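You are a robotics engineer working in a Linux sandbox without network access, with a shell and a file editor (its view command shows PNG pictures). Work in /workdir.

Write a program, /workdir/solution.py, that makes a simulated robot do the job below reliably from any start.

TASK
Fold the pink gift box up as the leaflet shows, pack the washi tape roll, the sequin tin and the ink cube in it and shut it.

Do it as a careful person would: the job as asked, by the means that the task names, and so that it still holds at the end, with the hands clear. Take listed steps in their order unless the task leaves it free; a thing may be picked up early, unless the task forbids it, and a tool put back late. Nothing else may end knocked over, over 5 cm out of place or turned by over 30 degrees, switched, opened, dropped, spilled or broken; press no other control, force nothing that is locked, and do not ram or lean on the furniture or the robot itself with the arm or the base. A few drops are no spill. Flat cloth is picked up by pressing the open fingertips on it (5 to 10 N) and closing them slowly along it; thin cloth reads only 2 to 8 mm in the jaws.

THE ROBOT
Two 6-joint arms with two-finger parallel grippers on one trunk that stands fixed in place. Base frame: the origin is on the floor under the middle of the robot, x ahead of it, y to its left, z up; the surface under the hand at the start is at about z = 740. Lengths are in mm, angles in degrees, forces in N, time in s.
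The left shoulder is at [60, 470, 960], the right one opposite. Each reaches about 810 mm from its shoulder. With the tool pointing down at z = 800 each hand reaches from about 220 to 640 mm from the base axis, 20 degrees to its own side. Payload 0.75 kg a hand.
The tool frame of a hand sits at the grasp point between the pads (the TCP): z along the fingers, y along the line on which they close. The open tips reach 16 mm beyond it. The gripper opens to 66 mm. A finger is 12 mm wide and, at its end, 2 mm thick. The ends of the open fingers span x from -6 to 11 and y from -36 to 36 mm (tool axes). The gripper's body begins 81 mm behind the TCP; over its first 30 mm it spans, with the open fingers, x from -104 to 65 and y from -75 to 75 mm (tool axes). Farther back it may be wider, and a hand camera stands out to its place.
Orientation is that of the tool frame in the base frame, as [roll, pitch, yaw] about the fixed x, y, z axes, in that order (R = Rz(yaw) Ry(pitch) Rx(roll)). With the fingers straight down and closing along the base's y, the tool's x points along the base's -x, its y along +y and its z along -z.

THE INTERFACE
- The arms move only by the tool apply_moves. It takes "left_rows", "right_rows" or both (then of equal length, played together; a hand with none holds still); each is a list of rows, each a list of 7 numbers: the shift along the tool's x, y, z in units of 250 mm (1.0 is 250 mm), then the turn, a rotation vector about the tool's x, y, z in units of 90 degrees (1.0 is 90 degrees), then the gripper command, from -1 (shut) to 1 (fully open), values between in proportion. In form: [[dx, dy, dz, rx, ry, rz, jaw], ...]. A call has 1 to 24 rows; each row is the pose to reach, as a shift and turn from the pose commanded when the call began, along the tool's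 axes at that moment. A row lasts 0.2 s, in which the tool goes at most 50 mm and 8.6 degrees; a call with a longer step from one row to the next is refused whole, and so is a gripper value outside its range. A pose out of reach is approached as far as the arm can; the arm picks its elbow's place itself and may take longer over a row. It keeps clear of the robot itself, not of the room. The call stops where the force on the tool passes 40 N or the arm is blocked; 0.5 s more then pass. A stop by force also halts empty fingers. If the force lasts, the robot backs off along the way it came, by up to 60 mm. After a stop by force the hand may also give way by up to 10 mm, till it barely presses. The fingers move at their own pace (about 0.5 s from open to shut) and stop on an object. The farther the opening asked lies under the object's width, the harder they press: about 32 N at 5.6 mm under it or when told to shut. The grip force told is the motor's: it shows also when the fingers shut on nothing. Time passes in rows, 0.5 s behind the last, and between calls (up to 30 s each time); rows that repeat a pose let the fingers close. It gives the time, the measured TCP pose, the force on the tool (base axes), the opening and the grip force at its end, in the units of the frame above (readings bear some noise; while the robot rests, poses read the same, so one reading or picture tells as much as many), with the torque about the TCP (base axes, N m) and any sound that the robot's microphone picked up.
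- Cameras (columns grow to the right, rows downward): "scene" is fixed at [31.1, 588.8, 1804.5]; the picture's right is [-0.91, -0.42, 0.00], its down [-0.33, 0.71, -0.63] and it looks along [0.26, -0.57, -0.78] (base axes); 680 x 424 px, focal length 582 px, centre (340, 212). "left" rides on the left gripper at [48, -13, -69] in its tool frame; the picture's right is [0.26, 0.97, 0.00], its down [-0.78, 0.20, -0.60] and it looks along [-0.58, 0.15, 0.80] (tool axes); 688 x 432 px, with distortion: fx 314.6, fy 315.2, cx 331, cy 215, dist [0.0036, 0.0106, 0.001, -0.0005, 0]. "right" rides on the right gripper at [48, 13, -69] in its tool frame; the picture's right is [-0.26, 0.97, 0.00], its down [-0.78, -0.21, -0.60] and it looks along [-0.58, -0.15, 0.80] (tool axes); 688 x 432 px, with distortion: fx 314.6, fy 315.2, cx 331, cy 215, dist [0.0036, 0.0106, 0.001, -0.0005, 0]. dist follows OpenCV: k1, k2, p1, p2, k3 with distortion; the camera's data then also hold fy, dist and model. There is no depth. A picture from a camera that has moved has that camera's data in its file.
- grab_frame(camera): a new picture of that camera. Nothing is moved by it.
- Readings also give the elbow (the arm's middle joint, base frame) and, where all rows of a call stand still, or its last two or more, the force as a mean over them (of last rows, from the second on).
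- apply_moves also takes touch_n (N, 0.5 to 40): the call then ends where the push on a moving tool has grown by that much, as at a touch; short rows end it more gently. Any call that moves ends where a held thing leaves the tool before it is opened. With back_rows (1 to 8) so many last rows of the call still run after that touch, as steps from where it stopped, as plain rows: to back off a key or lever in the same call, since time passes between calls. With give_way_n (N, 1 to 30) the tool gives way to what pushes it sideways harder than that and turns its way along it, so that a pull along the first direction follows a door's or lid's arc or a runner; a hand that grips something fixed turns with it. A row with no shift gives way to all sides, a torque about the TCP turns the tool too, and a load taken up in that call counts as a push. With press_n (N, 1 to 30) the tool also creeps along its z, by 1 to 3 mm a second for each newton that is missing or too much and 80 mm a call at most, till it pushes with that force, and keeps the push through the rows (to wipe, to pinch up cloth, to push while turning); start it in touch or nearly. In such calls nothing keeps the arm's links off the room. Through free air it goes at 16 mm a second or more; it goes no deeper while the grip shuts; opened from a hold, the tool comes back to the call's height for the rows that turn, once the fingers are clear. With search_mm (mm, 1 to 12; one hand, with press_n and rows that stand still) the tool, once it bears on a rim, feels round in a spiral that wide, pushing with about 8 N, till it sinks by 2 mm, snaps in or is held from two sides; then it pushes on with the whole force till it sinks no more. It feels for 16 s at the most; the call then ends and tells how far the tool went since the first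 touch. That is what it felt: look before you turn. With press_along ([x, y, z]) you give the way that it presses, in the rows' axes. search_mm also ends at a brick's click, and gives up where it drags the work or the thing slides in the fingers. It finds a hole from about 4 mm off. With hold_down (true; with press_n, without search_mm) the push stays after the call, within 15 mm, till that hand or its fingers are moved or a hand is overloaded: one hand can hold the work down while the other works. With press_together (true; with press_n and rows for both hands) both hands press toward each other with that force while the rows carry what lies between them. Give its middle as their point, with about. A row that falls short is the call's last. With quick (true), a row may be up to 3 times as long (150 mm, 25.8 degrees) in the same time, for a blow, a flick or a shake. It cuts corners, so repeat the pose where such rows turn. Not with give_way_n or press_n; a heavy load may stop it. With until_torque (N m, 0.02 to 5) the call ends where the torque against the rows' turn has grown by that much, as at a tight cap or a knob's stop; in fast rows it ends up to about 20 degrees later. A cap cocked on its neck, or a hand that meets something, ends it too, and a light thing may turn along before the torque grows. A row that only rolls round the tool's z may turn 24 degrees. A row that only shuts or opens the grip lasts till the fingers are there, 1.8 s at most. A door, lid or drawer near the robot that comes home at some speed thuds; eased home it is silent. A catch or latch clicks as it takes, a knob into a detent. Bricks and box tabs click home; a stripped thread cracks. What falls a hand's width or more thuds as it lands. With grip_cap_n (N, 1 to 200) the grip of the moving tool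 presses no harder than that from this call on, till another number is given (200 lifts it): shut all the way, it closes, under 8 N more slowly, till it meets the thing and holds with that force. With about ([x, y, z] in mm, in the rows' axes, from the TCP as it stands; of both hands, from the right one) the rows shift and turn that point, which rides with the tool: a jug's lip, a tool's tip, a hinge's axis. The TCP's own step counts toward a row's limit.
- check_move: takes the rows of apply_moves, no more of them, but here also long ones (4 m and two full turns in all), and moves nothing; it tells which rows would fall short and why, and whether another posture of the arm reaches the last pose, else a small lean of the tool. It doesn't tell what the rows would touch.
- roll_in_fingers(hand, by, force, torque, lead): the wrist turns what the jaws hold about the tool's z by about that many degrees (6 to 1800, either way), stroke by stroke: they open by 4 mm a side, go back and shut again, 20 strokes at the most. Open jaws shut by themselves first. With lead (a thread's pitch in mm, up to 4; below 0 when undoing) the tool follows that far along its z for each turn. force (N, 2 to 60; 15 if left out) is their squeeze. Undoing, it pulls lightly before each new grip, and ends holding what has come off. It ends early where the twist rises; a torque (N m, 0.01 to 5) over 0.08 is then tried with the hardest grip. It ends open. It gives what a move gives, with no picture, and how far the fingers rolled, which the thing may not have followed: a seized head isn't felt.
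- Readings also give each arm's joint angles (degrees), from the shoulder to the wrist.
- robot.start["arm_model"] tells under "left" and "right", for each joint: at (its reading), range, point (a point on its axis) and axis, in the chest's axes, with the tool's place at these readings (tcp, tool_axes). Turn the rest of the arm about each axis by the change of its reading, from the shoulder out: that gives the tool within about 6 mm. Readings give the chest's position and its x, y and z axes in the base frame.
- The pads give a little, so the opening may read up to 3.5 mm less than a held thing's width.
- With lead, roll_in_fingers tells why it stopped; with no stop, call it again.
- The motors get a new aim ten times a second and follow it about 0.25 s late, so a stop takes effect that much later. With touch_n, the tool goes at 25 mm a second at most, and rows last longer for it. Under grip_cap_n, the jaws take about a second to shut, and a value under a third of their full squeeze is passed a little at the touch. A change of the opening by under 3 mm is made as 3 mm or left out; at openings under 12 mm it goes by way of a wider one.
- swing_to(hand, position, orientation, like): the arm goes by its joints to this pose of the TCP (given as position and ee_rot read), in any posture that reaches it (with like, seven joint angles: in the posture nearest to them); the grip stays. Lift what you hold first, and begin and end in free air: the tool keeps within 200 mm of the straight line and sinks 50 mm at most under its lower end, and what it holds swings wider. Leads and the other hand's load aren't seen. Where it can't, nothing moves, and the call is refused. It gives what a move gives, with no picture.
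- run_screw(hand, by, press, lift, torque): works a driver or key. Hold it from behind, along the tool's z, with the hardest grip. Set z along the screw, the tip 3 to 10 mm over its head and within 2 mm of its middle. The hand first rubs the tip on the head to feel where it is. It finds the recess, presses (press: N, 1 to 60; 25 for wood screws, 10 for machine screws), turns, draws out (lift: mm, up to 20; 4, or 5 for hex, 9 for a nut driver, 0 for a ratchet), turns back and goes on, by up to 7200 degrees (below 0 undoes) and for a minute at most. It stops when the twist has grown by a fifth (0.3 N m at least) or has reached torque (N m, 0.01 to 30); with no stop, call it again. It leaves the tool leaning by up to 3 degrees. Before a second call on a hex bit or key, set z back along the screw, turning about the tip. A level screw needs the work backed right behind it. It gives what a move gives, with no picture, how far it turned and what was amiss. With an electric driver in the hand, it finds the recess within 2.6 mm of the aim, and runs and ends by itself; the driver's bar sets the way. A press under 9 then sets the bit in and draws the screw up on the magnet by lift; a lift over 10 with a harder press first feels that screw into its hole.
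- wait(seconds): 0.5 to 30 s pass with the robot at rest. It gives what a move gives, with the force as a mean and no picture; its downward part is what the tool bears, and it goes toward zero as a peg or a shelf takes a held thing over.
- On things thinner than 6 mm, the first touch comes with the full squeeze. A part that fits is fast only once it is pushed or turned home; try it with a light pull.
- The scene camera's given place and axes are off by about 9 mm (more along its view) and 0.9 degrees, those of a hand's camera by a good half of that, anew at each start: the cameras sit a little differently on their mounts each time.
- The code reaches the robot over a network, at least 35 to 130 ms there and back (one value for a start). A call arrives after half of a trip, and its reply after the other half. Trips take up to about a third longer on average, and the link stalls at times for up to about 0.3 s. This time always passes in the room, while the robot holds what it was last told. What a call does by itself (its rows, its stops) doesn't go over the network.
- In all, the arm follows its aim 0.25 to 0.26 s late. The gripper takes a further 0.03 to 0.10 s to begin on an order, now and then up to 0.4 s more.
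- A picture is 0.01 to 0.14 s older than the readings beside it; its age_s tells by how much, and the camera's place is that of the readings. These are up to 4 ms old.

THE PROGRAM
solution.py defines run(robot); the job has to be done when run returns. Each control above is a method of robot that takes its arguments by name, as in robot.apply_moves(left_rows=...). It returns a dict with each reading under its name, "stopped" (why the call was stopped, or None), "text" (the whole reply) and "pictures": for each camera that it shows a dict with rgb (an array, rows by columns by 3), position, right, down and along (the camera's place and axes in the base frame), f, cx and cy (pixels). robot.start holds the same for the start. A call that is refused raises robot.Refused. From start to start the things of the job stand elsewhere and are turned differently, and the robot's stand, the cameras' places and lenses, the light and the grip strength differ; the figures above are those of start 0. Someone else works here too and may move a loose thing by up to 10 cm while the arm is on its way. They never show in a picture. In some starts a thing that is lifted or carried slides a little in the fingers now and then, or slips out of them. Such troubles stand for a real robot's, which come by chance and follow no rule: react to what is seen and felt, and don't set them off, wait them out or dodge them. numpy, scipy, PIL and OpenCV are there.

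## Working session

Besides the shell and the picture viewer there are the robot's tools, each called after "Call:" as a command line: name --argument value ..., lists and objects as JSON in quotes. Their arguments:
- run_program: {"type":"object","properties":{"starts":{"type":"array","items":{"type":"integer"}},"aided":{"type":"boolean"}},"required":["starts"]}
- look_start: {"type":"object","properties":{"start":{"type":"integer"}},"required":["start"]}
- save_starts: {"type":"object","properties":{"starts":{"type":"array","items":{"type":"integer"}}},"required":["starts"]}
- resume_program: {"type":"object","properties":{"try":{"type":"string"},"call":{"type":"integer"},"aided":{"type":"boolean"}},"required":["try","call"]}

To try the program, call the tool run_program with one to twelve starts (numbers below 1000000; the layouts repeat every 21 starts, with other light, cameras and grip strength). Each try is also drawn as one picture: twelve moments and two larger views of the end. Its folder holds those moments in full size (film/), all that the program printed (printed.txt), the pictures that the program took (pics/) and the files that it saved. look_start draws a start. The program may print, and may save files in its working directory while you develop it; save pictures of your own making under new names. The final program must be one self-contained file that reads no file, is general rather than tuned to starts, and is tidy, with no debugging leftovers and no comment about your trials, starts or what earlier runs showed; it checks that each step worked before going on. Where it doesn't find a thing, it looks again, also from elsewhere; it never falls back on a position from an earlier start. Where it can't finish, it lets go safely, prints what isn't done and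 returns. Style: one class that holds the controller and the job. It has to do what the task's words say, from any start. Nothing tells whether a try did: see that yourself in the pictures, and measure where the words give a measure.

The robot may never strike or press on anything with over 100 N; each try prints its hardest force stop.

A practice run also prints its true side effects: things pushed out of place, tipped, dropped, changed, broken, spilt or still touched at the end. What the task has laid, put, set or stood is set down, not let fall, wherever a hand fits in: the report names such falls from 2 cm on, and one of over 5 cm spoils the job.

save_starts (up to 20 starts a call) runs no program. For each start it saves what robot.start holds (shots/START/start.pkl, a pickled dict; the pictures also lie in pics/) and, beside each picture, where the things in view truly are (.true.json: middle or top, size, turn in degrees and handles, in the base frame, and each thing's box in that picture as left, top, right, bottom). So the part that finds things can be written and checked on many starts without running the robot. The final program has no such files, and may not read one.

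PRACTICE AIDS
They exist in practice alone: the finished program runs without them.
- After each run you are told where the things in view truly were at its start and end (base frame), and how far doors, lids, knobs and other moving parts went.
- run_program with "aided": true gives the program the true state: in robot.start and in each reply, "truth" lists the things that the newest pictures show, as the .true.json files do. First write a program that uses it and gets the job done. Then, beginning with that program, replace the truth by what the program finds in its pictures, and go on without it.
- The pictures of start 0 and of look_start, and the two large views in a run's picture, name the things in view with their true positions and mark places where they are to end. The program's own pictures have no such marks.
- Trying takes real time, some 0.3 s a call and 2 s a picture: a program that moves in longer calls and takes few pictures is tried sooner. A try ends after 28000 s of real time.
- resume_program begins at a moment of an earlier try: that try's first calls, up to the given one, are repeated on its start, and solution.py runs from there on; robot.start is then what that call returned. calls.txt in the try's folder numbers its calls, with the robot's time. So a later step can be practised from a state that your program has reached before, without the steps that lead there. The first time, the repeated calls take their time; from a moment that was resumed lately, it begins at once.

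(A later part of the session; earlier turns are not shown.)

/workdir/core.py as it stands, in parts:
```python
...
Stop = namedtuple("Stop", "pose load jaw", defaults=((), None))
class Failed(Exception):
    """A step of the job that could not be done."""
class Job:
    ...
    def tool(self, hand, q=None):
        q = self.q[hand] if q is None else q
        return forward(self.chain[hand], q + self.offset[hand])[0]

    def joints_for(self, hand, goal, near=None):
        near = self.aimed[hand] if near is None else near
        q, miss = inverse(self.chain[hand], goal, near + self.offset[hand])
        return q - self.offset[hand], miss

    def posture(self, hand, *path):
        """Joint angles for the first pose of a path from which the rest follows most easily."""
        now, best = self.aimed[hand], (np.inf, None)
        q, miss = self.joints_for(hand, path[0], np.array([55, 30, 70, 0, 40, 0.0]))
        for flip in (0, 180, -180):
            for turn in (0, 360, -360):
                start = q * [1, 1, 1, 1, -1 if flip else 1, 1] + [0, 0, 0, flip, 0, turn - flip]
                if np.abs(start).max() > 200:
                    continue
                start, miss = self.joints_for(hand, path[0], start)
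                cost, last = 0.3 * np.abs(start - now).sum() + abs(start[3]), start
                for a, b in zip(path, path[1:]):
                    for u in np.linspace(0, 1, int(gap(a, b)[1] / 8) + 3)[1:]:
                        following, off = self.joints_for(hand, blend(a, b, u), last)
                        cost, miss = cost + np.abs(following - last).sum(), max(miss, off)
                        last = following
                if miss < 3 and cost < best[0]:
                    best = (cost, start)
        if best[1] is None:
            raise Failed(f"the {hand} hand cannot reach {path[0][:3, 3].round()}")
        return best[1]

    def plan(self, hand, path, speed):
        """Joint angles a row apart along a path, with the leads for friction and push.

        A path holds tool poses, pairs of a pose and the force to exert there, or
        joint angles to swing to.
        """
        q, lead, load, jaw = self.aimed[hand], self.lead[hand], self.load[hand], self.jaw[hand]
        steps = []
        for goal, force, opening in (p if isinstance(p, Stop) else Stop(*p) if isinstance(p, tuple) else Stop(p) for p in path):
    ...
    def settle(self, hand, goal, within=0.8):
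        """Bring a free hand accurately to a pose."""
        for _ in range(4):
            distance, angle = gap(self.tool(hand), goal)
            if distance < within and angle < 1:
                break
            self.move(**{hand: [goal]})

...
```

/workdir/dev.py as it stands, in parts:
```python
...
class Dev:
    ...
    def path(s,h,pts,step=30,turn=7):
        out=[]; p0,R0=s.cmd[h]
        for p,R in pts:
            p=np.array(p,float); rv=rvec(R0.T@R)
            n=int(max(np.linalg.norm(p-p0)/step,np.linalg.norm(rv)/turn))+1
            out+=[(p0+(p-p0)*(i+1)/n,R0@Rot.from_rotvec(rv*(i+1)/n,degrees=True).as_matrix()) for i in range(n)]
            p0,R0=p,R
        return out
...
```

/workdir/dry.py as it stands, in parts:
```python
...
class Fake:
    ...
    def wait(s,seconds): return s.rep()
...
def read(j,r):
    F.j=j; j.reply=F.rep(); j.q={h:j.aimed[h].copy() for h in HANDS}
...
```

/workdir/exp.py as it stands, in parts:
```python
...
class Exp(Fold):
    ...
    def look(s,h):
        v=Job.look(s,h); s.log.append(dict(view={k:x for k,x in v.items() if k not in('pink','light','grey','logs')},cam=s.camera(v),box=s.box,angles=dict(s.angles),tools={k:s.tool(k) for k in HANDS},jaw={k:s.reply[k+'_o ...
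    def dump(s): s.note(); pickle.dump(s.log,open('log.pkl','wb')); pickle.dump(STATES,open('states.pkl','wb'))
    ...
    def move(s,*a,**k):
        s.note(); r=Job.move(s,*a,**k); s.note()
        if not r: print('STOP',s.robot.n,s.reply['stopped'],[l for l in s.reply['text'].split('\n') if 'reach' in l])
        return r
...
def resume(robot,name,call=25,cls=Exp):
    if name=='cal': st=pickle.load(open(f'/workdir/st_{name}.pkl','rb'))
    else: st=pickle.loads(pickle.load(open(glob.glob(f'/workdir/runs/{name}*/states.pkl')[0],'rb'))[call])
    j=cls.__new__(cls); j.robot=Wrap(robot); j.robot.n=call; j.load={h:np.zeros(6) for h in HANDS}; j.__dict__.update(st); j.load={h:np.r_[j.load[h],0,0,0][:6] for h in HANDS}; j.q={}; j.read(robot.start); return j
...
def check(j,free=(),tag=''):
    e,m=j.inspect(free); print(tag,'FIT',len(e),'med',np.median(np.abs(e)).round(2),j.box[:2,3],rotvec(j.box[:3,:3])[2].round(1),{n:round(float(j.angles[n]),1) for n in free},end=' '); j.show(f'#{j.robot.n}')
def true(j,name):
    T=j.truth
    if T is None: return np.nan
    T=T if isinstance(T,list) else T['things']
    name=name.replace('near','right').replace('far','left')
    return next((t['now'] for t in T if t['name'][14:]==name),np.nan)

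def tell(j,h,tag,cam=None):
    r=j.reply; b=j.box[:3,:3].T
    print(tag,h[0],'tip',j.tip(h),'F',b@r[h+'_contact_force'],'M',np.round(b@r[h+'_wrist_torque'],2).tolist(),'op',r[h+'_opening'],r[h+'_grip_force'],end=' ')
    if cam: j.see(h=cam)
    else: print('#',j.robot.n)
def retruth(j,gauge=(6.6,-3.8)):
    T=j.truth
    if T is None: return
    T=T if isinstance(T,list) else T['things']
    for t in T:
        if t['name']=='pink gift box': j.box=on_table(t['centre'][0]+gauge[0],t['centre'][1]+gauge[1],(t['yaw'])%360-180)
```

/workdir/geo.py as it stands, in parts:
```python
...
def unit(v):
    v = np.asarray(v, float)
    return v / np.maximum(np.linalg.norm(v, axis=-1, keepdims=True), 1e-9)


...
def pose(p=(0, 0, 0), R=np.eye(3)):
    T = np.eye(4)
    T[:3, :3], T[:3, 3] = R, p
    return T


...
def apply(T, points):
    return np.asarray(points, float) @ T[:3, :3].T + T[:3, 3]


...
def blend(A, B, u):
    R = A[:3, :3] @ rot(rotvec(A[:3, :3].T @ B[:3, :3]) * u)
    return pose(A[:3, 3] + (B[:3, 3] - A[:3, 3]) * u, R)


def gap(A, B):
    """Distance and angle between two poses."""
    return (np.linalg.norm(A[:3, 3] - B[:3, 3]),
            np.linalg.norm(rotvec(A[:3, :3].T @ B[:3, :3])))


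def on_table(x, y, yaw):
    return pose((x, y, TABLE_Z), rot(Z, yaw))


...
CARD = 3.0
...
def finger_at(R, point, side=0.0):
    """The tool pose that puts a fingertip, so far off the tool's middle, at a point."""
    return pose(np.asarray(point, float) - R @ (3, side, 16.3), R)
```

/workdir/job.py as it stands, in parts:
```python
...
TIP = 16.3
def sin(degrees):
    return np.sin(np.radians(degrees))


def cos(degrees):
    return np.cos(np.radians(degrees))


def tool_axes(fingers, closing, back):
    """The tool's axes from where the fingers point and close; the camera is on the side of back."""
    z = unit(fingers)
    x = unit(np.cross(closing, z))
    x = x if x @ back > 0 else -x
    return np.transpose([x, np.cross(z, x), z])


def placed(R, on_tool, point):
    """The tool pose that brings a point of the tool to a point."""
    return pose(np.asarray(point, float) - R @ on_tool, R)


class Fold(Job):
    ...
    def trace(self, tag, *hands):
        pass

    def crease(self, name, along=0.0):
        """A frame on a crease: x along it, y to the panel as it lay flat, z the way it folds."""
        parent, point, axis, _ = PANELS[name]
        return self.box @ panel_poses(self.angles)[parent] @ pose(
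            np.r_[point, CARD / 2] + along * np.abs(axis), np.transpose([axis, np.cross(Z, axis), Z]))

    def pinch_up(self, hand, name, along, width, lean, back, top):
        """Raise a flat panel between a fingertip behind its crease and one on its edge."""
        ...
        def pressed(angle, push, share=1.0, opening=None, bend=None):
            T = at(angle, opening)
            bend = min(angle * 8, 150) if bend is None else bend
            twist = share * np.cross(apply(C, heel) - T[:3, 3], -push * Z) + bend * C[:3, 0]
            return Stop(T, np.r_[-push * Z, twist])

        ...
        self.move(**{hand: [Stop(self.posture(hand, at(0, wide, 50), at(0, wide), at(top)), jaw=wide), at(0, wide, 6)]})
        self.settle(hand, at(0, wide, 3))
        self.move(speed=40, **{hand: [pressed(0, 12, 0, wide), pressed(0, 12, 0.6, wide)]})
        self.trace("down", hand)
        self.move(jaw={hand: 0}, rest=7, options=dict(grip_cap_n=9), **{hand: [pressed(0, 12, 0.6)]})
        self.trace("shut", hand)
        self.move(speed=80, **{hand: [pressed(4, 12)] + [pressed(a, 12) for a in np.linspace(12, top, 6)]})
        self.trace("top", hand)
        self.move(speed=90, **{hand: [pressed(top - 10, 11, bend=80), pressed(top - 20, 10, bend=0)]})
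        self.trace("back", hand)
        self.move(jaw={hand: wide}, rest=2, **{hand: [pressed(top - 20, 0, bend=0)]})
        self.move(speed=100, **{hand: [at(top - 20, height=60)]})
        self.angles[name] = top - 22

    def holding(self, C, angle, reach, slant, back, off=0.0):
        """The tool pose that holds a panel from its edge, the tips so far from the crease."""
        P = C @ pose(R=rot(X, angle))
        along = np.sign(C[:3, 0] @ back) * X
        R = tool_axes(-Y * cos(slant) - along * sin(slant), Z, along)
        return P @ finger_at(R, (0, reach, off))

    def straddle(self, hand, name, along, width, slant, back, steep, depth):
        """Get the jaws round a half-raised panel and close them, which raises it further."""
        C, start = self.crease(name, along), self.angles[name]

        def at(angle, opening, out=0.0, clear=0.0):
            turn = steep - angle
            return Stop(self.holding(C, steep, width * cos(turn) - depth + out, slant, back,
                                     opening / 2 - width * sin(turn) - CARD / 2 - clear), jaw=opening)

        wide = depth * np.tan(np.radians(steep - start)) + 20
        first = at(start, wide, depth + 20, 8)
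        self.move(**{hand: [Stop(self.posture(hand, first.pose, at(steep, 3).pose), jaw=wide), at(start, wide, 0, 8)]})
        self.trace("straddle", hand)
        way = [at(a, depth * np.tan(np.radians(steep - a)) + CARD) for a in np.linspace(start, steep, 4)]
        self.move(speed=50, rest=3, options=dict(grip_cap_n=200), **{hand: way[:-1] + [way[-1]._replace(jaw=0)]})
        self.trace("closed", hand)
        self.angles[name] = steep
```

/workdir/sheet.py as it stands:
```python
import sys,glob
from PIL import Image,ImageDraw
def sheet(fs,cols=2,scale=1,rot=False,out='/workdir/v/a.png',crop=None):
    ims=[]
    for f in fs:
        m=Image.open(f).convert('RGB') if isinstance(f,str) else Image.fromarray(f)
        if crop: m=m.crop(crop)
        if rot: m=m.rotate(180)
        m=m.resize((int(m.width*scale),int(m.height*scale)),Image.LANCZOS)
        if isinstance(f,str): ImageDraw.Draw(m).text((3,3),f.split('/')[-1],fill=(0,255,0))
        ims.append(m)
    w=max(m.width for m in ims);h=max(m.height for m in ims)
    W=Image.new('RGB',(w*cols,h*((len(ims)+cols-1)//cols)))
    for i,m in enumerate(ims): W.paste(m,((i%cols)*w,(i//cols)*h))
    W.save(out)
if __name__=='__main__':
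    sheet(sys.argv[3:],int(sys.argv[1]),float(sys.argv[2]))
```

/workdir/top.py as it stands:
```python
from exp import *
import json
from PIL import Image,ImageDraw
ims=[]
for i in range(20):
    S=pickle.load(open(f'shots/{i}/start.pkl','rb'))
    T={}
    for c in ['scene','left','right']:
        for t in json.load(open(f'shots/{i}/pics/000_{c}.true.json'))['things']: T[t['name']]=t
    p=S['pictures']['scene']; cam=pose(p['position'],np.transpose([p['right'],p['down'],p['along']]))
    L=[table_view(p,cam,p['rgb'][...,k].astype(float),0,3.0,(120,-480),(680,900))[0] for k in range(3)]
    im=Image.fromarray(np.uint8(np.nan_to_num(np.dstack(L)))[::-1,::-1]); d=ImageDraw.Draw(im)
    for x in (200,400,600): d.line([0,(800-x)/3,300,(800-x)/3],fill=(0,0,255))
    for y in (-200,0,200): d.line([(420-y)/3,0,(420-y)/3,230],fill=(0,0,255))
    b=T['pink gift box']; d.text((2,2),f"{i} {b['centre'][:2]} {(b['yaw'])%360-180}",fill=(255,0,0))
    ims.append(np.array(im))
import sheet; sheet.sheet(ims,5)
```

Call:
resume_program --try "029_start3" --call 48 --aided true

```text
start 3: the program ran to its end; ended at 190 s after 37 calls; force stops 0; side effects: gift box right side is still touched; picture: runs/030_start3/film.png
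truly, at the start (base frame, mm): pink gift box middle [416.0, 35.0, 741.0], turned 179.0 degrees; washi tape roll middle [380.0, -333.0, 750.0], turned -89.0 degrees; pink gift box inside top [416.0, 33.0, 743.0], turned 179.0 degrees; sequin tin middle [453.0, -317.0, 750.0], turned -84.0 degrees; ink cube middle [537.0, -336.0, 750.0], turned -82.0 degrees; pink gift box right side middle [312.0, 37.0, 741.0], turned to 0.0 degrees (shut 90.0, open 0.0); price board middle [409.0, -487.0, 777.0], turned -90.0 degrees; ball nut middle [329.0, -455.0, 752.0], turned -90.0 degrees; pink gift box right front ear middle [314.0, 134.0, 741.0], turned to -0.0 degrees (shut 90.0, open 0.0); pink gift box lid flap middle [411.0, -233.0, 741.0], turned to 0.0 degrees (shut 90.0, open 0.0); pink gift box front wall middle [418.0, 129.0, 741.0], turned to -0.0 degrees (shut 90.0, open 0.0); pink gift box right back ear middle [310.0, -57.0, 741.0], turned to 0.0 degrees (shut 90.0, open 0.0); header sign middle [489.0, -487.0, 779.0], turned -90.0 degrees; pink gift box wall top middle [419.0, 155.0, 741.0], turned to -0.0 degrees (shut 90.0, open 0.0); pink gift box back wall middle [414.0, -59.0, 741.0], turned to -0.0 degrees (shut 90.0, open 0.0); stand post middle [574.0, -452.0, 835.0], turned -90.0 degrees
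truly, at the end (base frame, mm): pink gift box middle [433.0, 56.0, 742.0], turned -172.0 degrees; washi tape roll middle [380.0, -333.0, 750.0], turned -89.0 degrees; pink gift box inside top [433.0, 55.0, 743.0], turned -172.0 degrees; sequin tin middle [453.0, -317.0, 750.0], turned -84.0 degrees; ink cube middle [537.0, -336.0, 750.0], turned -82.0 degrees; pink gift box right side middle [344.0, 44.0, 763.0], turned to 67.2 degrees (shut 90.0, open 0.0); pink gift box right front ear middle [331.0, 140.0, 762.0], turned to 0.1 degrees (shut 90.0, open 0.0); pink gift box right back ear middle [356.0, -48.0, 762.0], turned to 0.0 degrees (shut 90.0, open 0.0); pink gift box front wall middle [421.0, 150.0, 742.0], turned to 0.2 degrees (shut 90.0, open 0.0); pink gift box back wall middle [446.0, -37.0, 742.0], turned to -0.1 degrees (shut 90.0, open 0.0); pink gift box wall top middle [417.0, 176.0, 742.0], turned to 0.3 degrees (shut 90.0, open 0.0); pink gift box inner wall middle [414.0, 201.0, 742.0], turned to -0.0 degrees (shut 90.0, open 0.0); pink gift box right lid wing middle [365.0, -141.0, 742.0], turned to 0.6 degrees (shut 90.0, open 0.0); pink gift box left side middle [536.0, 70.0, 742.0], turned to 1.0 degrees (shut 90.0, open 0.0); pink gift box lid middle [458.0, -125.0, 742.0], turned to 0.0 degrees (shut 90.0, open 0.0); pink gift box left front ear middle [523.0, 166.0, 742.0], turned to 0.1 degrees (shut 90.0, open 0.0)
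truly, parts that move: pink gift box right side turns from 90 (shut) to 0 (open) degrees: 0 at the start, 0 to 114.2 on the way, 67.2 at the end; pink gift box right front ear turns from 90 (shut) to 0 (open) degrees: -0 at the start, -0 to 0.1 on the way, 0.1 at the end; pink gift box lid flap turns from 90 (shut) to 0 (open) degrees: 0 at the start, 0 to 0.3 on the way, 0.3 at the end; pink gift box front wall turns from 90 (shut) to 0 (open) degrees: -0 at the start, -0 to 0.4 on the way, 0.2 at the end; pink gift box right back ear turns from 90 (shut) to 0 (open) degrees: 0 at the start, 0 to 0 on the way, 0 at the end; pink gift box wall top turns from 90 (shut) to 0 (open) degrees: -0 at the start, -0 to 0.3 on the way, 0.3 at the end; pink gift box back wall turns from 90 (shut) to 0 (open) degrees: -0 at the start, -0.1 to 0.2 on the way, -0.1 at the end; pink gift box right lid wing turns from 90 (shut) to 0 (open) degrees: 0.6 at the start, 0.6 to 0.6 on the way, 0.6 at the end
l tip [-94.6   9.5  28.4] F [ 0.3  0.4 -3.7] M [-0.11, -0.17, -0.1] op 5.0 12.4 #52  TRUTH [([432.0, 58.0, 744.0], 7.0, 1)] {'right side': 51.1, 'right lid wing': 0.6, 'left side': 1.0}
(80, 0) l tip [-87.2  10.4  27.7] F [-3.   6.2  3. ] M [-0.12, -0.31, -0.11] op 5.0 12.9 #54  TRUTH [([440.0, 61.0, 741.0], 7.0, 0)] {'right side': 64.4, 'right lid wing': 0.6, 'left side': 1.3}
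open l tip [-97.9  11.2  22.8] F [-0.2  1.5  2. ] M [-0.08, 0.03, -0.13] op 39.8 0.0 #56  TRUTH [([438.0, 63.0, 742.0], 8.0, 0)] {'right side': 31.0, 'right lid wing': 0.6, 'left side': 1.2}
(80, 6) l tip [-78.8   8.3  20.2] F [-2.1  4.8 10.8] M [-0.13, -0.42, -0.16] op 7.0 17.0 #60  TRUTH [([447.0, 62.0, 741.0], 8.0, 0)] {'right side': 62.6, 'right lid wing': 0.6, 'left side': 1.2}
open l tip [-90.   11.8  12.6] F [ 0.8 -3.   6.4] M [0.03, 0.12, 0.09] op 38.9 0.0 #62  TRUTH [([441.0, 65.0, 741.0], 9.0, 0)] {'right side': 34.2, 'right lid wing': 0.6, 'left side': 1.2}
(100, 0) l tip [-70.9   8.8  19.8] F [ 0.7  5.9 14.5] M [-0.14, -0.38, 0.02] op 2.8 19.8 #65  TRUTH [([442.0, 63.0, 741.0], 8.0, 0)] {'right side': 93.1, 'left side': 1.2, 'right lid wing': 0.6}
open l tip [-92.1   7.3  13.7] F [ 1.5 -4.5 -1.1] M [0.12, 0.05, 0.08] op 40.3 0.1 #67  TRUTH [([438.0, 64.0, 741.0], 9.0, 0)] {'right side': 47.4, 'right lid wing': 0.6, 'left side': 1.1}
(115, 0) l tip [-69.3  10.8  13.9] F [-2.6  7.2 12.5] M [-0.04, -0.22, 0.07] op 2.2 20.4 #70  TRUTH [([439.0, 62.0, 741.0], 9.0, 0)] {'right side': 113.7, 'left side': 1.1, 'right lid wing': 0.6}
open l tip [-86.1  11.3   8.5] F [ 4.  -7.5 -2. ] M [0.13, 0.13, 0.05] op 40.3 0.1 #72  TRUTH [([436.0, 62.0, 742.0], 9.0, 0)] {'right side': 58.5, 'right lid wing': 0.6, 'left side': 1.1}
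(115, 6) l tip [-73.7   9.4  12. ] F [-5.3  8.2  4.8] M [-0.17, -0.29, 0.03] op 2.2 20.1 #76  TRUTH [([435.0, 57.0, 741.0], 8.0, 0)] {'right side': 114.0, 'left side': 1.0, 'right lid wing': 0.6}
open l tip [-86.2   7.8  13.1] F [ 2.4 -5.7 -3.3] M [-0.11, -0.01, 0.03] op 40.0 0.0 #78  TRUTH [([431.0, 56.0, 742.0], 8.0, 0)] {'right side': 66.6, 'right lid wing': 0.6, 'left side': 1.0}
(115, 20) l tip [-75.9   9.   11.2] F [-6.7  8.9  4.1] M [-0.21, -0.23, 0.04] op 2.2 20.1 #82  TRUTH [([434.0, 54.0, 741.0], 7.0, 0)] {'right side': 114.2, 'left side': 1.0, 'right lid wing': 0.6}
open l tip [-83.6   9.5  13.3] F [ 4.9 -6.9 -3.1] M [0.12, -0.03, -0.04] op 40.0 0.0 #84  TRUTH [([433.0, 56.0, 742.0], 8.0, 0)] {'right side': 67.3, 'right lid wing': 0.6, 'left side': 1.0}
```

```bash
cd /workdir
ls runs/030_start3/pics | tail -3; python sheet.py 2 1 $(ls runs/030_start3/pics/*.png | tail -2) runs/030_start3/film/0[59]*.png
```

```text
110_right.png
112_right.json
112_right.png
```

View /workdir/v/a.png

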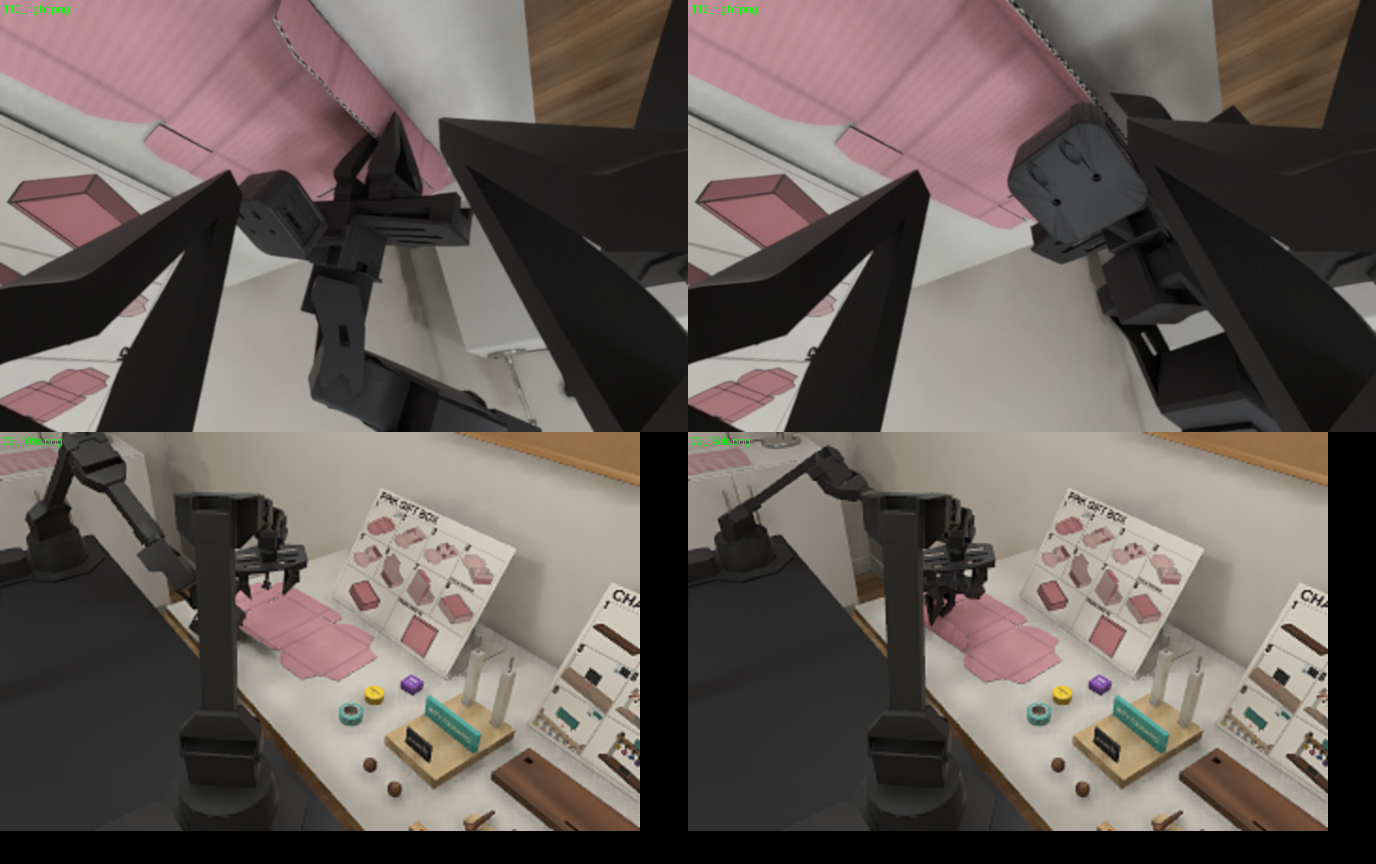

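```bash
cd /workdir
python - <<'E'
s=open('job.py').read()
a=s.index('    def holding(self')
s=s[:a]+'''    def holding(self, C, angle, reach, slant, back, off=0.0):
        """The tool pose that holds a panel from its edge, the tips so far from the crease."""
        P = C @ pose(R=rot(X, angle))
        along = np.sign(C[:3, 0] @ back) * X
        R = tool_axes(-Y * cos(slant) - along * sin(slant), Z, along)
        return P @ finger_at(R, (0, reach + 5 * abs(sin(slant)), off))

    def overbend(self, hand, name, along, width, slant, back, top):
        """Grip a half-raised panel and bend it to an angle, from which it springs back."""
        C, start = self.crease(name, along), self.angles[name]
        steep = min(max(start + 25, 68), top)
        depth = min((width * sin(start) - 3) / sin(steep), width - 14)

        def around(angle, opening, out=0.0, clear=0.0):
            turn = steep - angle
            return Stop(self.holding(C, steep, width * cos(turn) - depth + out, slant, back,
                                     opening / 2 - width * sin(turn) - CARD / 2 - clear), jaw=opening)

        def held(angle, out=0.0):
            return self.holding(C, angle, width - depth + out, slant, back)

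        wide = min(depth * np.tan(np.radians(steep - start)) + 22, 60)
        first = around(start, wide, depth + 20, 9)
        self.move(**{hand: [Stop(self.posture(hand, first.pose, held(steep), held(top)), jaw=wide),
                            around(start, wide, 0, 9)]})
        self.trace("straddle", hand)
        way = [around(a, depth * np.tan(np.radians(steep - a)) + CARD) for a in np.linspace(start, steep, 4)]
        self.move(speed=50, rest=3, options=dict(grip_cap_n=200), **{hand: way[:-1] + [way[-1]._replace(jaw=0)]})
        self.trace("closed", hand)
        self.move(speed=110, **{hand: [Stop(held(a), -2 * Z) for a in np.linspace(steep, top, 9)]})
        self.trace("top", hand)
        self.robot.wait(seconds=5)
        rest = 0.655 * (top - 11)
        self.move(speed=110, **{hand: [held(a) for a in np.linspace(top, max(rest, 65), 6)]})
        self.move(**{hand: [Stop(held(max(rest, 65)), jaw=50), held(max(rest, 65), depth + 25)]})
        self.angles[name] = rest
'''
open('job.py','w').write(s)
E
cat > solution.py <<'E'
import sys; sys.path.insert(0,'/workdir')
from exp import *
def run(robot):
    j=resume(robot,'026',35)
    try: go(j)
    finally: j.dump()
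def go(j):
    h='left'; fake=j.robot.start.get('fake')
    j.trace=lambda t,*hs:[tell(j,k,t,'right' if t in('top',) else None) for k in hs if t in ('top','closed','shut')]
    for name,slant in (('near side',15),('far side',25)):
        back=j.box[:3,1]
        j.pinch_up(h,name,35,45,20,back,66); tell(j,h,'off','right'); retruth(j)
        j.angles[name]=true(j,name) if not fake else 35
        if j.angles[name]<20: return
        for top in (110,145) if j.angles[name]<32 else (145,):
            j.overbend(h,name,35,45,slant,back,top); tell(j,h,'off','right'); retruth(j)
            j.angles[name]=true(j,name) if not fake else 85
            if j.angles[name]<40: return
    check(j)
E
python - <<'E'
s=open('/workdir/job.py').read()
s=s.replace('''        self.move(speed=90, **{hand: [pressed(top - 10, 11, bend=80), pressed(top - 20, 10, bend=0)]})''','''        self.robot.wait(seconds=4)
        self.move(speed=90, **{hand: [pressed(top - 10, 11, bend=80), pressed(top - 20, 10, bend=0)]})''')
open('/workdir/job.py','w').write(s)
E
python dry.py
```

```text
[]Traceback (most recent call last):
  File "/workdir/dry.py", line 34, in <module>
    with contextlib.redirect_stdout(buf): m.run(F)
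                                          ~~~~~^^^
  File "/workdir/solution.py", line 5, in run
    try: go(j)
         ~~^^^
  File "/workdir/solution.py", line 16, in go
    j.overbend(h,name,35,45,slant,back,top); tell(j,h,'off','right'); retruth(j)
    ~~~~~~~~~~^^^^^^^^^^^^^^^^^^^^^^^^^^^^^
  File "/workdir/job.py", line 110, in overbend
    self.move(**{hand: [Stop(self.posture(hand, first.pose, held(steep), held(top)), jaw=wide),
                             ~~~~~~~~~~~~^^^^^^^^^^^^^^^^^^^^^^^^^^^^^^^^^^^^^^^^^^
  File "/workdir/core.py", line 74, in posture
    raise Failed(f"the {hand} hand cannot reach {path[0][:3, 3].round()}")
core.Failed: the left hand cannot reach [545. 108. 806.]
```

```bash
cd /workdir; cat > reach.py <<'E'
from exp import *
class R0: start=None
def mk(box):
    j=Exp.__new__(Exp); j.__dict__.update(pickle.load(open('/workdir/st_cal.pkl','rb'))); j.offset={h:np.zeros(6) for h in HANDS}; j.box=on_table(*box); j.angles=dict(FLAT); return j
def survey(j,h,poses):
    S=j.chain[h]['points'][1]; d=[np.linalg.norm(T[:3,3]-200*T[:3,2]-S) for T in poses]
    try: q=j.posture(h,*poses)
    except Failed: return f'UNREACH d{max(d):.0f}'
    Q=[]
    for T in poses: q,_=j.joints_for(h,T,q); Q.append(q)
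    Q=np.array(Q); return f'd{min(d):.0f}-{max(d):.0f} elb{Q[:,2].min():.0f} pitch min{np.abs(Q[:,4]).min():.0f} [{Q[0,4]:.0f},{Q[-1,4]:.0f}] j4 {Q[:,3].min():.0f}..{Q[:,3].max():.0f} j6 {Q[:,5].min():.0f}..{Q[:,5].max():.0f}'
if __name__=='__main__':
  for box in ((400,55,8),(420,55,8),(400,55,15)):
    j=mk(box); back=j.box[:3,1]
    for name,sl in (('near side',(10,15,25)),('far side',(25,30,35))):
        for s in sl:
            C=j.crease(name,42)
            print(box,name,s,survey(j,'left',[j.holding(C,68,55,s,back)]+[j.holding(C,a,20,s,back) for a in range(68,146,7)]))
E
python reach.py; python - <<'E'
import json
for i in range(20):
    T={}
    for c in ['scene','left','right']:
        for t in json.load(open(f'/workdir/shots/{i}/pics/000_{c}.true.json'))['things']: T[t['name']]=t
    b=T['pink gift box']; print(i,b['centre'][:2],b['yaw']%360-180,[T[n]['centre'][:2] if n in T else None for n in('washi tape roll','sequin tin','ink cube')],[ (n,T[n].get('centre')) for n in T if 'leaf' in n or 'sheet' in n or 'card' in n])
E
python top.py
```

```text
(400, 55, 8) near side 10 d395-552 elb60 pitch min29 [34,94] j4 -39..44 j6 -54..14
(400, 55, 8) near side 15 d377-537 elb66 pitch min22 [27,89] j4 -46..47 j6 -58..20
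(400, 55, 8) near side 25 d344-508 elb77 pitch min6 [13,81] j4 -87..55 j6 -70..60
(400, 55, 8) far side 25 d385-561 elb55 pitch min5 [74,39] j4 -135..35 j6 -68..86
(400, 55, 8) far side 30 d376-549 elb61 pitch min2 [-70,-40] j4 -141..33 j6 -85..115
(400, 55, 8) far side 35 d368-537 elb66 pitch min10 [-66,-42] j4 -135..21 j6 -76..110
(420, 55, 8) near side 10 d403-568 elb52 pitch min29 [33,98] j4 -37..43 j6 -53..10
(420, 55, 8) near side 15 d385-554 elb59 pitch min22 [26,93] j4 -43..46 j6 -57..15
(420, 55, 8) near side 25 d353-525 elb71 pitch min7 [12,84] j4 -82..54 j6 -69..52
(420, 55, 8) far side 25 d397-579 elb45 pitch min7 [79,37] j4 -136..34 j6 -68..85
(420, 55, 8) far side 30 d388-567 elb52 pitch min3 [-74,-38] j4 -143..31 j6 -85..117
(420, 55, 8) far side 35 d381-555 elb58 pitch min9 [-70,-40] j4 -136..19 j6 -76..112
(400, 55, 15) near side 10 d415-536 elb67 pitch min34 [39,87] j4 -37..48 j6 -52..20
(400, 55, 15) near side 15 d397-520 elb73 pitch min26 [32,83] j4 -44..51 j6 -56..26
(400, 55, 15) near side 25 d361-489 elb84 pitch min11 [19,75] j4 -74..60 j6 -66..56
(400, 55, 15) far side 25 d390-536 elb67 pitch min9 [66,42] j4 -122..38 j6 -63..81
(400, 55, 15) far side 30 d378-522 elb72 pitch min4 [62,-42] j4 25..58 j6 -98..-64
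(400, 55, 15) far side 35 d368-509 elb77 pitch min7 [-58,-44] j4 -132..35 j6 -81..110
0 [348.0, 64.0] -5.0 [[341.0, -284.0], [431.0, -362.0], [516.0, -337.0]] []
1 [397.0, 3.0] 18.0 [[291.0, -288.0], [419.0, -334.0], [579.0, -297.0]] []
2 [444.0, 2.0] -9.0 [[302.0, -311.0], [412.0, -341.0], [547.0, -327.0]] []
3 [416.0, 35.0] -1.0 [[380.0, -333.0], [453.0, -317.0], [537.0, -336.0]] []
4 [366.0, 27.0] 14.0 [[313.0, -355.0], [474.0, -352.0], [545.0, -274.0]] []
5 [474.0, 34.0] -25.0 [[469.0, -280.0], [380.0, -301.0], [592.0, -332.0]] []
6 [429.0, 17.0] -7.0 [[342.0, -314.0], [467.0, -339.0], [536.0, -327.0]] []
7 [470.0, 31.0] -18.0 [[372.0, -304.0], [507.0, -318.0], [581.0, -301.0]] []
8 [443.0, 19.0] 13.0 [[314.0, -280.0], [443.0, -335.0], [506.0, -331.0]] []
9 [429.0, 49.0] 12.0 [None, [471.0, -330.0], [547.0, -297.0]] []
10 [421.0, 36.0] 11.0 [[388.0, -304.0], [517.0, -320.0], [588.0, -326.0]] []
11 [479.0, 24.0] -3.0 [[385.0, -322.0], [479.0, -322.0], [561.0, -334.0]] []
12 [430.0, 27.0] 1.0 [[292.0, -289.0], [466.0, -363.0], [534.0, -363.0]] []
13 [448.0, 29.0] -6.0 [[319.0, -336.0], [412.0, -323.0], [514.0, -377.0]] []
14 [447.0, 39.0] -5.0 [[357.0, -304.0], [533.0, -312.0], [664.0, -264.0]] []
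15 [462.0, 56.0] 0.0 [[394.0, -350.0], [530.0, -359.0], [456.0, -278.0]] []
16 [406.0, 41.0] 1.0 [[349.0, -305.0], [474.0, -301.0], [422.0, -376.0]] []
17 [395.0, 48.0] -14.0 [[338.0, -304.0], [417.0, -310.0], [501.0, -283.0]] []
18 [474.0, 12.0] -11.0 [None, [451.0, -334.0], [543.0, -317.0]] []
19 [443.0, 65.0] 16.0 [[380.0, -332.0], [470.0, -347.0], [538.0, -350.0]] []
```

View /workdir/v/a.png

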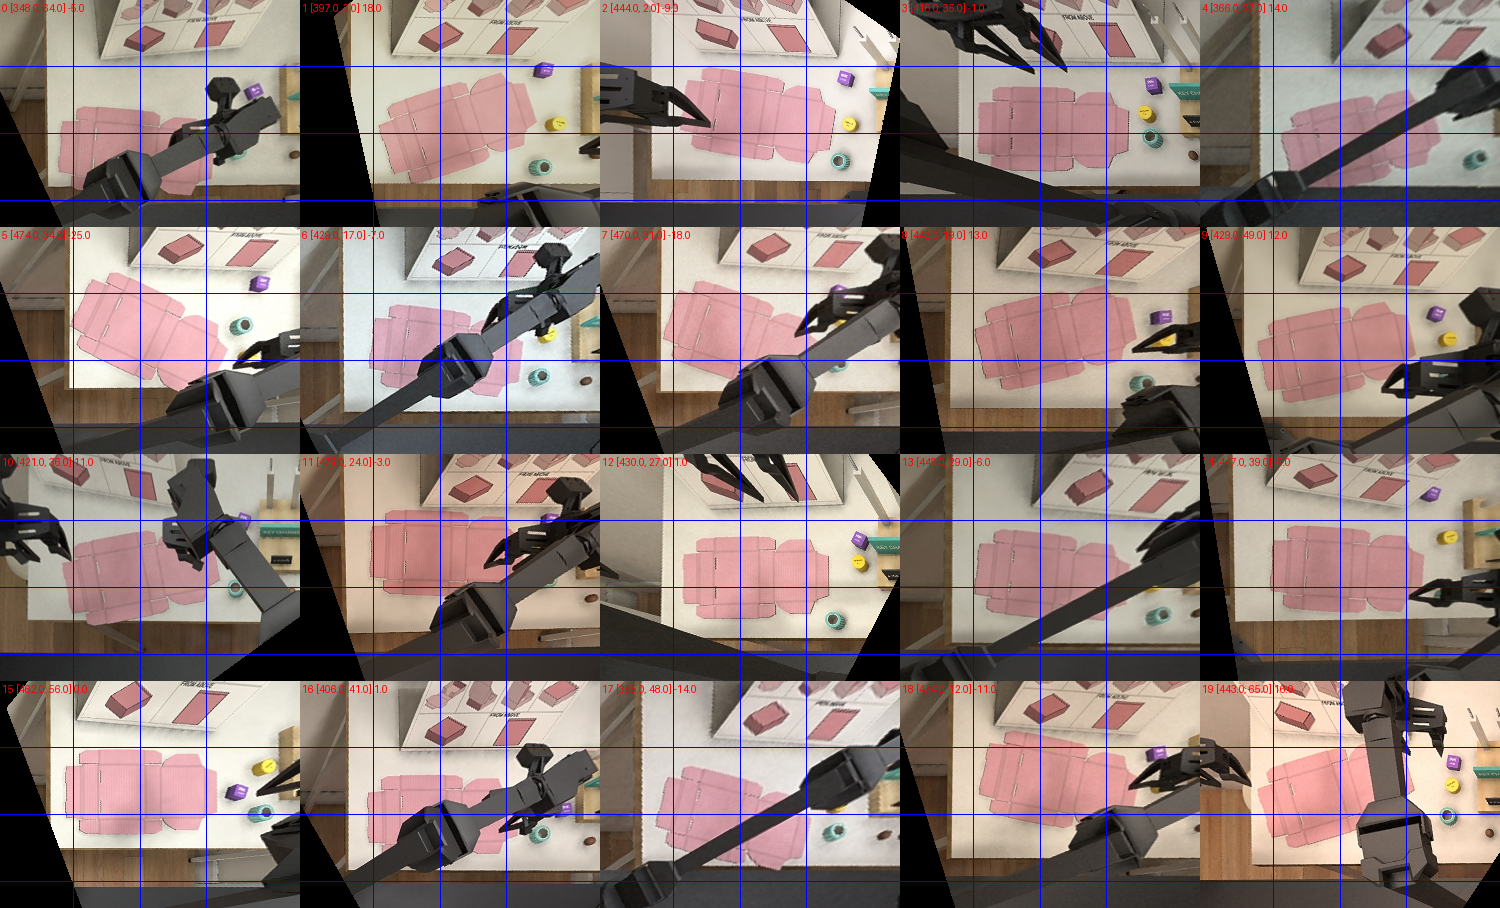

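```bash
cd /workdir; python - <<'E'
s=open('core.py').read()
a=s.index('    def posture(self'); b=s.index('    def plan(self')
s=s[:a]+'''    def effort(self, hand, path):
        """How hard a path is to follow from the best posture for its start, and that posture."""
        best = (np.inf, None)
        q, _ = self.joints_for(hand, path[0], np.array([55, 30, 70, 0, 40, 0.0]))
        poses = [blend(a, b, u) for a, b in zip(path, path[1:])
                 for u in np.linspace(0, 1, int(gap(a, b)[1] / 12) + 2)[1:]]
        for flip in (0, 180, -180):
            for turn in (0, 360, -360):
                start = q * [1, 1, 1, 1, -1 if flip else 1, 1] + [0, 0, 0, flip, 0, turn - flip]
                if np.abs(start).max() > 200:
                    continue
                start, miss = self.joints_for(hand, path[0], start)
                cost, last = 0.3 * np.abs(start - self.aimed[hand]).sum() + abs(start[3]), start
                stretch = 50 - start[2]
                for goal in poses:
                    if miss > 3:
                        break
                    following, miss = self.joints_for(hand, goal, last)
                    cost, last = cost + np.abs(following - last).sum(), following
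                    stretch = max(stretch, 50 - last[2])
                cost += 8 * max(stretch, 0)
                if miss <= 3 and cost < best[0]:
                    best = (cost, start)
        return best

    def choose(self, hand, choices, path_for, penalty=lambda choice: 0):
        """The choice whose path the arm follows most easily, and the posture to start in."""
        rated = [self.effort(hand, path_for(choice)) for choice in choices]
        best = np.argmin([cost + penalty(choice) for (cost, _), choice in zip(rated, choices)])
        if rated[best][1] is None:
            raise Failed(f"the {hand} hand cannot reach {path_for(choices[0])[0][:3, 3].round()}")
        return choices[best], rated[best][1]

    def posture(self, hand, *path):
        return self.choose(hand, [path], list)[1]

'''+s[b:]
open('core.py','w').write(s)
s=open('job.py').read()
a=s.index('    def overbend(self')
s=s[:a]+'''    def overbend(self, hand, name, along, width, back, top, hold):
        """Grip a half-raised panel and bend it to an angle, from which it springs back."""
        C, start = self.crease(name, along), self.angles[name]
        steep = min(max(start + 25, 68), top)
        depth = min((width * sin(start) - 3) / sin(steep), width - 17)
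        slant, posture = self.choose(
            hand, (10, 17, 24, 31, 38), penalty=lambda slant: slant * (6 if top > 130 else 2),
            path_for=lambda slant: [self.holding(C, steep, width + 12, slant, back)] + [
                self.holding(C, a, width - depth, slant, back) for a in (steep, top)])

        def around(angle, opening, out=0.0, clear=0.0):
            turn = steep - angle
            return Stop(self.holding(C, steep, width * cos(turn) - depth + out, slant, back,
                                     opening / 2 - width * sin(turn) - CARD / 2 - clear), jaw=opening)

        def held(angle, out=0.0):
            return self.holding(C, angle, width - depth + out, slant, back)

        wide = min(depth * np.tan(np.radians(steep - start)) + 22, 60)
        first = around(start, wide, depth + 20, 9).pose
        print("!", name, "slant", slant, posture)
        self.move(**{hand: [Stop(self.joints_for(hand, first, posture)[0], jaw=wide), around(start, wide, 0, 9)]})
        self.trace("straddle", hand)
        way = [around(a, depth * np.tan(np.radians(steep - a)) + CARD) for a in np.linspace(start, steep, 4)]
        self.move(speed=50, rest=3, options=dict(grip_cap_n=200), **{hand: way[:-1] + [way[-1]._replace(jaw=0)]})
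        self.trace("closed", hand)
        self.move(speed=110, **{hand: [Stop(held(a), -2 * Z) for a in np.linspace(steep, top, 9)]})
        self.trace("top", hand)
        self.read(self.robot.wait(seconds=hold))
        rest = 0.655 * (top - 11)
        back_to = max(rest + 8, 70)
        self.move(speed=110, **{hand: [held(a) for a in np.linspace(top, back_to, 6)]})
        self.move(**{hand: [Stop(held(back_to), jaw=46), held(back_to, depth + 25)]})
        self.angles[name] = rest
'''
open('job.py','w').write(s)
E
cat > solution.py <<'E'
import sys; sys.path.insert(0,'/workdir')
from exp import *
def run(robot):
    j=resume(robot,'026',35)
    try: go(j)
    finally: j.dump()
def go(j):
    h='left'; fake=j.robot.start.get('fake')
    j.trace=lambda t,*hs:[tell(j,k,t,'right' if t in('top',) else None) for k in hs if t in ('top','closed','shut')]
    for name in ('near side','far side'):
        back=j.box[:3,1]
        j.pinch_up(h,name,35,45,20,back,62); tell(j,h,'off','right'); retruth(j)
        j.angles[name]=true(j,name) if not fake else 32
        if j.angles[name]<20: return
        for top,hold in ((108,2),(145,6)):
            j.overbend(h,name,42,45,back,top,hold); tell(j,h,'off','right'); retruth(j)
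            if not fake: j.angles[name]=true(j,name)
            if j.angles[name]<40: return
    check(j)
E
time python dry.py
```

```text
[]
dry ok 88.10000000000001
real	0m1.950s
user	0m1.820s
sys	0m0.131s
```

Call:
resume_program --try "026_start3" --call 35 --aided true

```text
start 3: the program ran to its end; ended at 159 s after 44 calls; force stops 0; side effects: none; picture: runs/031_start3/film.png
truly, at the start (base frame, mm): pink gift box middle [416.0, 35.0, 741.0], turned 179.0 degrees; washi tape roll middle [380.0, -333.0, 750.0], turned -89.0 degrees; pink gift box inside top [416.0, 33.0, 743.0], turned 179.0 degrees; sequin tin middle [453.0, -317.0, 750.0], turned -84.0 degrees; ink cube middle [537.0, -336.0, 750.0], turned -82.0 degrees; pink gift box right side middle [312.0, 37.0, 741.0], turned to 0.0 degrees (shut 90.0, open 0.0); price board middle [409.0, -487.0, 777.0], turned -90.0 degrees; ball nut middle [329.0, -455.0, 752.0], turned -90.0 degrees; pink gift box right front ear middle [314.0, 134.0, 741.0], turned to -0.0 degrees (shut 90.0, open 0.0); pink gift box lid flap middle [411.0, -233.0, 741.0], turned to 0.0 degrees (shut 90.0, open 0.0); pink gift box front wall middle [418.0, 129.0, 741.0], turned to -0.0 degrees (shut 90.0, open 0.0); pink gift box right back ear middle [310.0, -57.0, 741.0], turned to 0.0 degrees (shut 90.0, open 0.0); header sign middle [489.0, -487.0, 779.0], turned -90.0 degrees; pink gift box wall top middle [419.0, 155.0, 741.0], turned to -0.0 degrees (shut 90.0, open 0.0); pink gift box back wall middle [414.0, -59.0, 741.0], turned to -0.0 degrees (shut 90.0, open 0.0); stand post middle [574.0, -452.0, 835.0], turned -90.0 degrees
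truly, at the end (base frame, mm): pink gift box middle [419.0, 60.0, 742.0], turned -170.0 degrees; washi tape roll middle [380.0, -333.0, 750.0], turned -89.0 degrees; pink gift box inside top [419.0, 59.0, 743.0], turned -170.0 degrees; sequin tin middle [453.0, -317.0, 750.0], turned -84.0 degrees; ink cube middle [537.0, -336.0, 750.0], turned -82.0 degrees; pink gift box left side middle [521.0, 79.0, 745.0], turned to 8.2 degrees (shut 90.0, open 0.0); pink gift box left front ear middle [503.0, 174.0, 745.0], turned to 0.4 degrees (shut 90.0, open 0.0); pink gift box front wall middle [401.0, 153.0, 741.0], turned to 0.0 degrees (shut 90.0, open 0.0); pink gift box left back ear middle [537.0, -13.0, 745.0], turned to 0.3 degrees (shut 90.0, open 0.0); pink gift box wall top middle [397.0, 178.0, 742.0], turned to 0.3 degrees (shut 90.0, open 0.0); pink gift box right back ear middle [351.0, -47.0, 764.0], turned to -1.1 degrees (shut 90.0, open 0.0); pink gift box inner wall middle [392.0, 203.0, 742.0], turned to -0.0 degrees (shut 90.0, open 0.0); pink gift box back wall middle [436.0, -32.0, 742.0], turned to -0.0 degrees (shut 90.0, open 0.0); pink gift box right lid wing middle [360.0, -140.0, 742.0], turned to 0.6 degrees (shut 90.0, open 0.0); pink gift box right side middle [335.0, 45.0, 764.0], turned to 81.0 degrees (shut 90.0, open 0.0); pink gift box right front ear middle [317.0, 140.0, 764.0], turned to -1.1 degrees (shut 90.0, open 0.0)
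truly, parts that move: pink gift box right side turns from 90 (shut) to 0 (open) degrees: 0 at the start, 0 to 138.3 on the way, 81 at the end; pink gift box right front ear turns from 90 (shut) to 0 (open) degrees: -0 at the start, -5.3 to 0.1 on the way, -1.1 at the end; pink gift box lid flap turns from 90 (shut) to 0 (open) degrees: 0 at the start, 0 to 0.3 on the way, 0.3 at the end; pink gift box front wall turns from 90 (shut) to 0 (open) degrees: -0 at the start, -0 to 0.5 on the way, 0 at the end; pink gift box right back ear turns from 90 (shut) to 0 (open) degrees: 0 at the start, -5.5 to 0 on the way, -1.1 at the end; pink gift box wall top turns from 90 (shut) to 0 (open) degrees: -0 at the start, -0 to 0.3 on the way, 0.3 at the end; pink gift box back wall turns from 90 (shut) to 0 (open) degrees: -0 at the start, -0.3 to 0.2 on the way, -0 at the end; pink gift box right lid wing turns from 90 (shut) to 0 (open) degrees: 0.6 at the start, 0.6 to 0.6 on the way, 0.6 at the end
shut l tip [-100.4   31.8    3.5] F [-2.4  3.8 17.5] M [-0.0, -0.47, 0.14] op 51.5 7.7 # 42
top l tip [-88.7  31.   22. ] F [-7.2  9.6 26.1] M [0.08, -0.2, -0.09] op 44.8 7.6 #44  TRUTH [([420.0, 59.0, 741.0], 7.0, 0)] {'right side': 57.8, 'right lid wing': 0.6}
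STOP 46 stopped in row 5 (left hand): the held thing left the tool; the commanded pose is now the measured one []
off l tip [-90.5  33.7  71.2] F [-0.3 -0.5 -4.2] M [-0.05, -0.1, 0.13] op 57.4 0.2 #49  TRUTH [([426.0, 57.0, 741.0], 7.0, 0)] {'right side': 30.8, 'right lid wing': 0.6}
! near side slant 10 [ 63.2  26.8 107.  -32.3  35.2   3. ]
closed l tip [-90.6  40.8  26.8] F [ 0.  -1.5 -2.4] M [0.2, -0.22, 0.04] op 2.5 20.2 # 51
top l tip [-74.3  40.8  24.4] F [-4.6  6.4  9. ] M [-0.22, -0.16, 0.08] op 2.2 19.9 #53  TRUTH [([427.0, 58.0, 741.0], 8.0, 0)] {'right side': 107.4, 'left side': 1.1, 'right lid wing': 0.6}
off l tip [-104.9   43.6   66.3] F [ 2.4 -6.8 -3.5] M [-0.16, -0.07, -0.11] op 45.1 0.0 #57  TRUTH [([425.0, 58.0, 742.0], 8.0, 0)] {'right side': 59.4, 'right lid wing': 0.6, 'left side': 1.1}
! near side slant 17 [ 52.4  26.2 104.6   6.4  34.  -35.9]
closed l tip [-83.8  41.3  20.5] F [-3.2  4.7  1. ] M [-0.09, -0.08, 0.07] op 2.2 19.8 # 59
top l tip [-65.   39.5  15.5] F [-8.4  7.6 12.6] M [0.33, -1.56, 0.41] op 2.8 20.3 #61  TRUTH [([429.0, 58.0, 743.0], 8.0, 1)] {'right side': 138.0, 'right front ear': -4.2, 'right back ear': -3.9, 'left side': 1.1, 'right lid wing': 0.6}
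off l tip [-74.1  42.5  72.8] F [ 1.  -0.3 -3.8] M [-0.12, -0.08, 0.06] op 45.9 0.1 #65  TRUTH [([426.0, 61.0, 742.0], 9.0, 0)] {'right side': 81.4, 'right front ear': -1.1, 'front wall': 0.5, 'right back ear': -1.1, 'right lid wing': 0.6, 'left side': 1.2}
shut l tip [100.5  33.8   3. ] F [ 9.3 -7.5  8. ] M [0.01, 0.22, 0.02] op 50.7 7.7 # 72
top l tip [81.6 40.3  4.7] F [ 3.7 -2.5  6.5] M [0.02, 0.1, -0.03] op 0.0 1.7 #74  TRUTH [([425.0, 66.0, 741.0], 10.0, 0)] {'left side': 8.2, 'right back ear': -1.1, 'right side': 81.1, 'right front ear': -1.1, 'right lid wing': 0.6}
off l tip [86.7 26.9 74.1] F [ 1.2  0.6 -4.2] M [-0.12, -0.04, -0.13] op 56.6 0.0 #79  TRUTH [([419.0, 60.0, 742.0], 10.0, 0)] {'left side': 8.2, 'right back ear': -1.1, 'right lid wing': 0.6, 'right side': 81.0, 'right front ear': -1.1}
```

```bash
cd /workdir
cat > solution.py <<'E'
import sys; sys.path.insert(0,'/workdir')
from exp import *
def run(robot):
    j=resume(robot,'031',65)
    try: go(j)
    finally: j.dump()
def trial(j,P,cap,lean,steps,name='far side',hand='left',width=45,share=.6,heel=7.5):
    C=j.crease(name,35); back=C[:3,:3].T@j.box[:3,1]; heel=np.array([0,-heel,1.4])
    def at(angle, opening=None, height=0.0):
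        span = np.array([0, width * cos(angle), width * sin(angle) - 1.3]) - heel
        down = np.cross(unit(span), X)
        R = tool_axes(down * cos(lean) - np.sign(back[0]) * X * sin(lean), span, back)
        half = (opening or np.linalg.norm(span)) / 2
        return C @ placed(R, (3 + 5 * np.clip(lean / 10, -1, 1), -np.sign(R[:, 1] @ span) * half, TIP), heel + height * Z)
    def pressed(angle, push, share=1.0, opening=None):
        T = at(angle, opening)
        return Stop(T, np.r_[-push * Z, share * np.cross(apply(C, heel) - T[:3, 3], -push * Z) + min(angle*8,150) * C[:3, 0]])
    wide=width-heel[1]+4
    def rec(t,ok,pic=False):
        r=j.reply; o=r['left_opening']/2
        tips=sorted([apply(inv(C)@j.tool(hand),(8,s*o,TIP))+1.5*Z for s in(-1,1)],key=lambda p:p[1])
        if pic: j.look('right')
        print(t,'' if ok else 'STOP','A',tips[0],'B',tips[1],'F',np.round(C[:3,:3].T@r['left_contact_force']),'op',r['left_opening'],r['left_grip_force'],'dq',np.round(j.order[hand]-j.q[hand],2)[:3].tolist(),'lead',j.lead[hand][:3].round(2).tolist(),true(j,name) if pic else '')
    j.move(left=[Stop(j.posture(hand,at(0,wide,40),at(0),at(60)),jaw=wide),at(0,wide,6)],options=dict(grip_cap_n=200)); j.settle(hand,at(0,wide,3)); rec('hover',1)
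    rec('dn',j.move(speed=40,left=[pressed(0,P,0,wide),pressed(0,P,share,wide)]))
    rec('sh',j.move(jaw={hand:0},rest=7,options=dict(grip_cap_n=cap),left=[pressed(0,P,share)]))
    for a in steps:
        rec(a,j.move(speed=80,left=[pressed(a,P)]),a%20==0)
        if j.reply['left_opening']<30: break
def go(j):
    retruth(j)
    trial(j,12,9,20,(4,10,15,20,25,30,40,50,60))
E
python dry.py
```

```text
[]
dry ok 8.1
```

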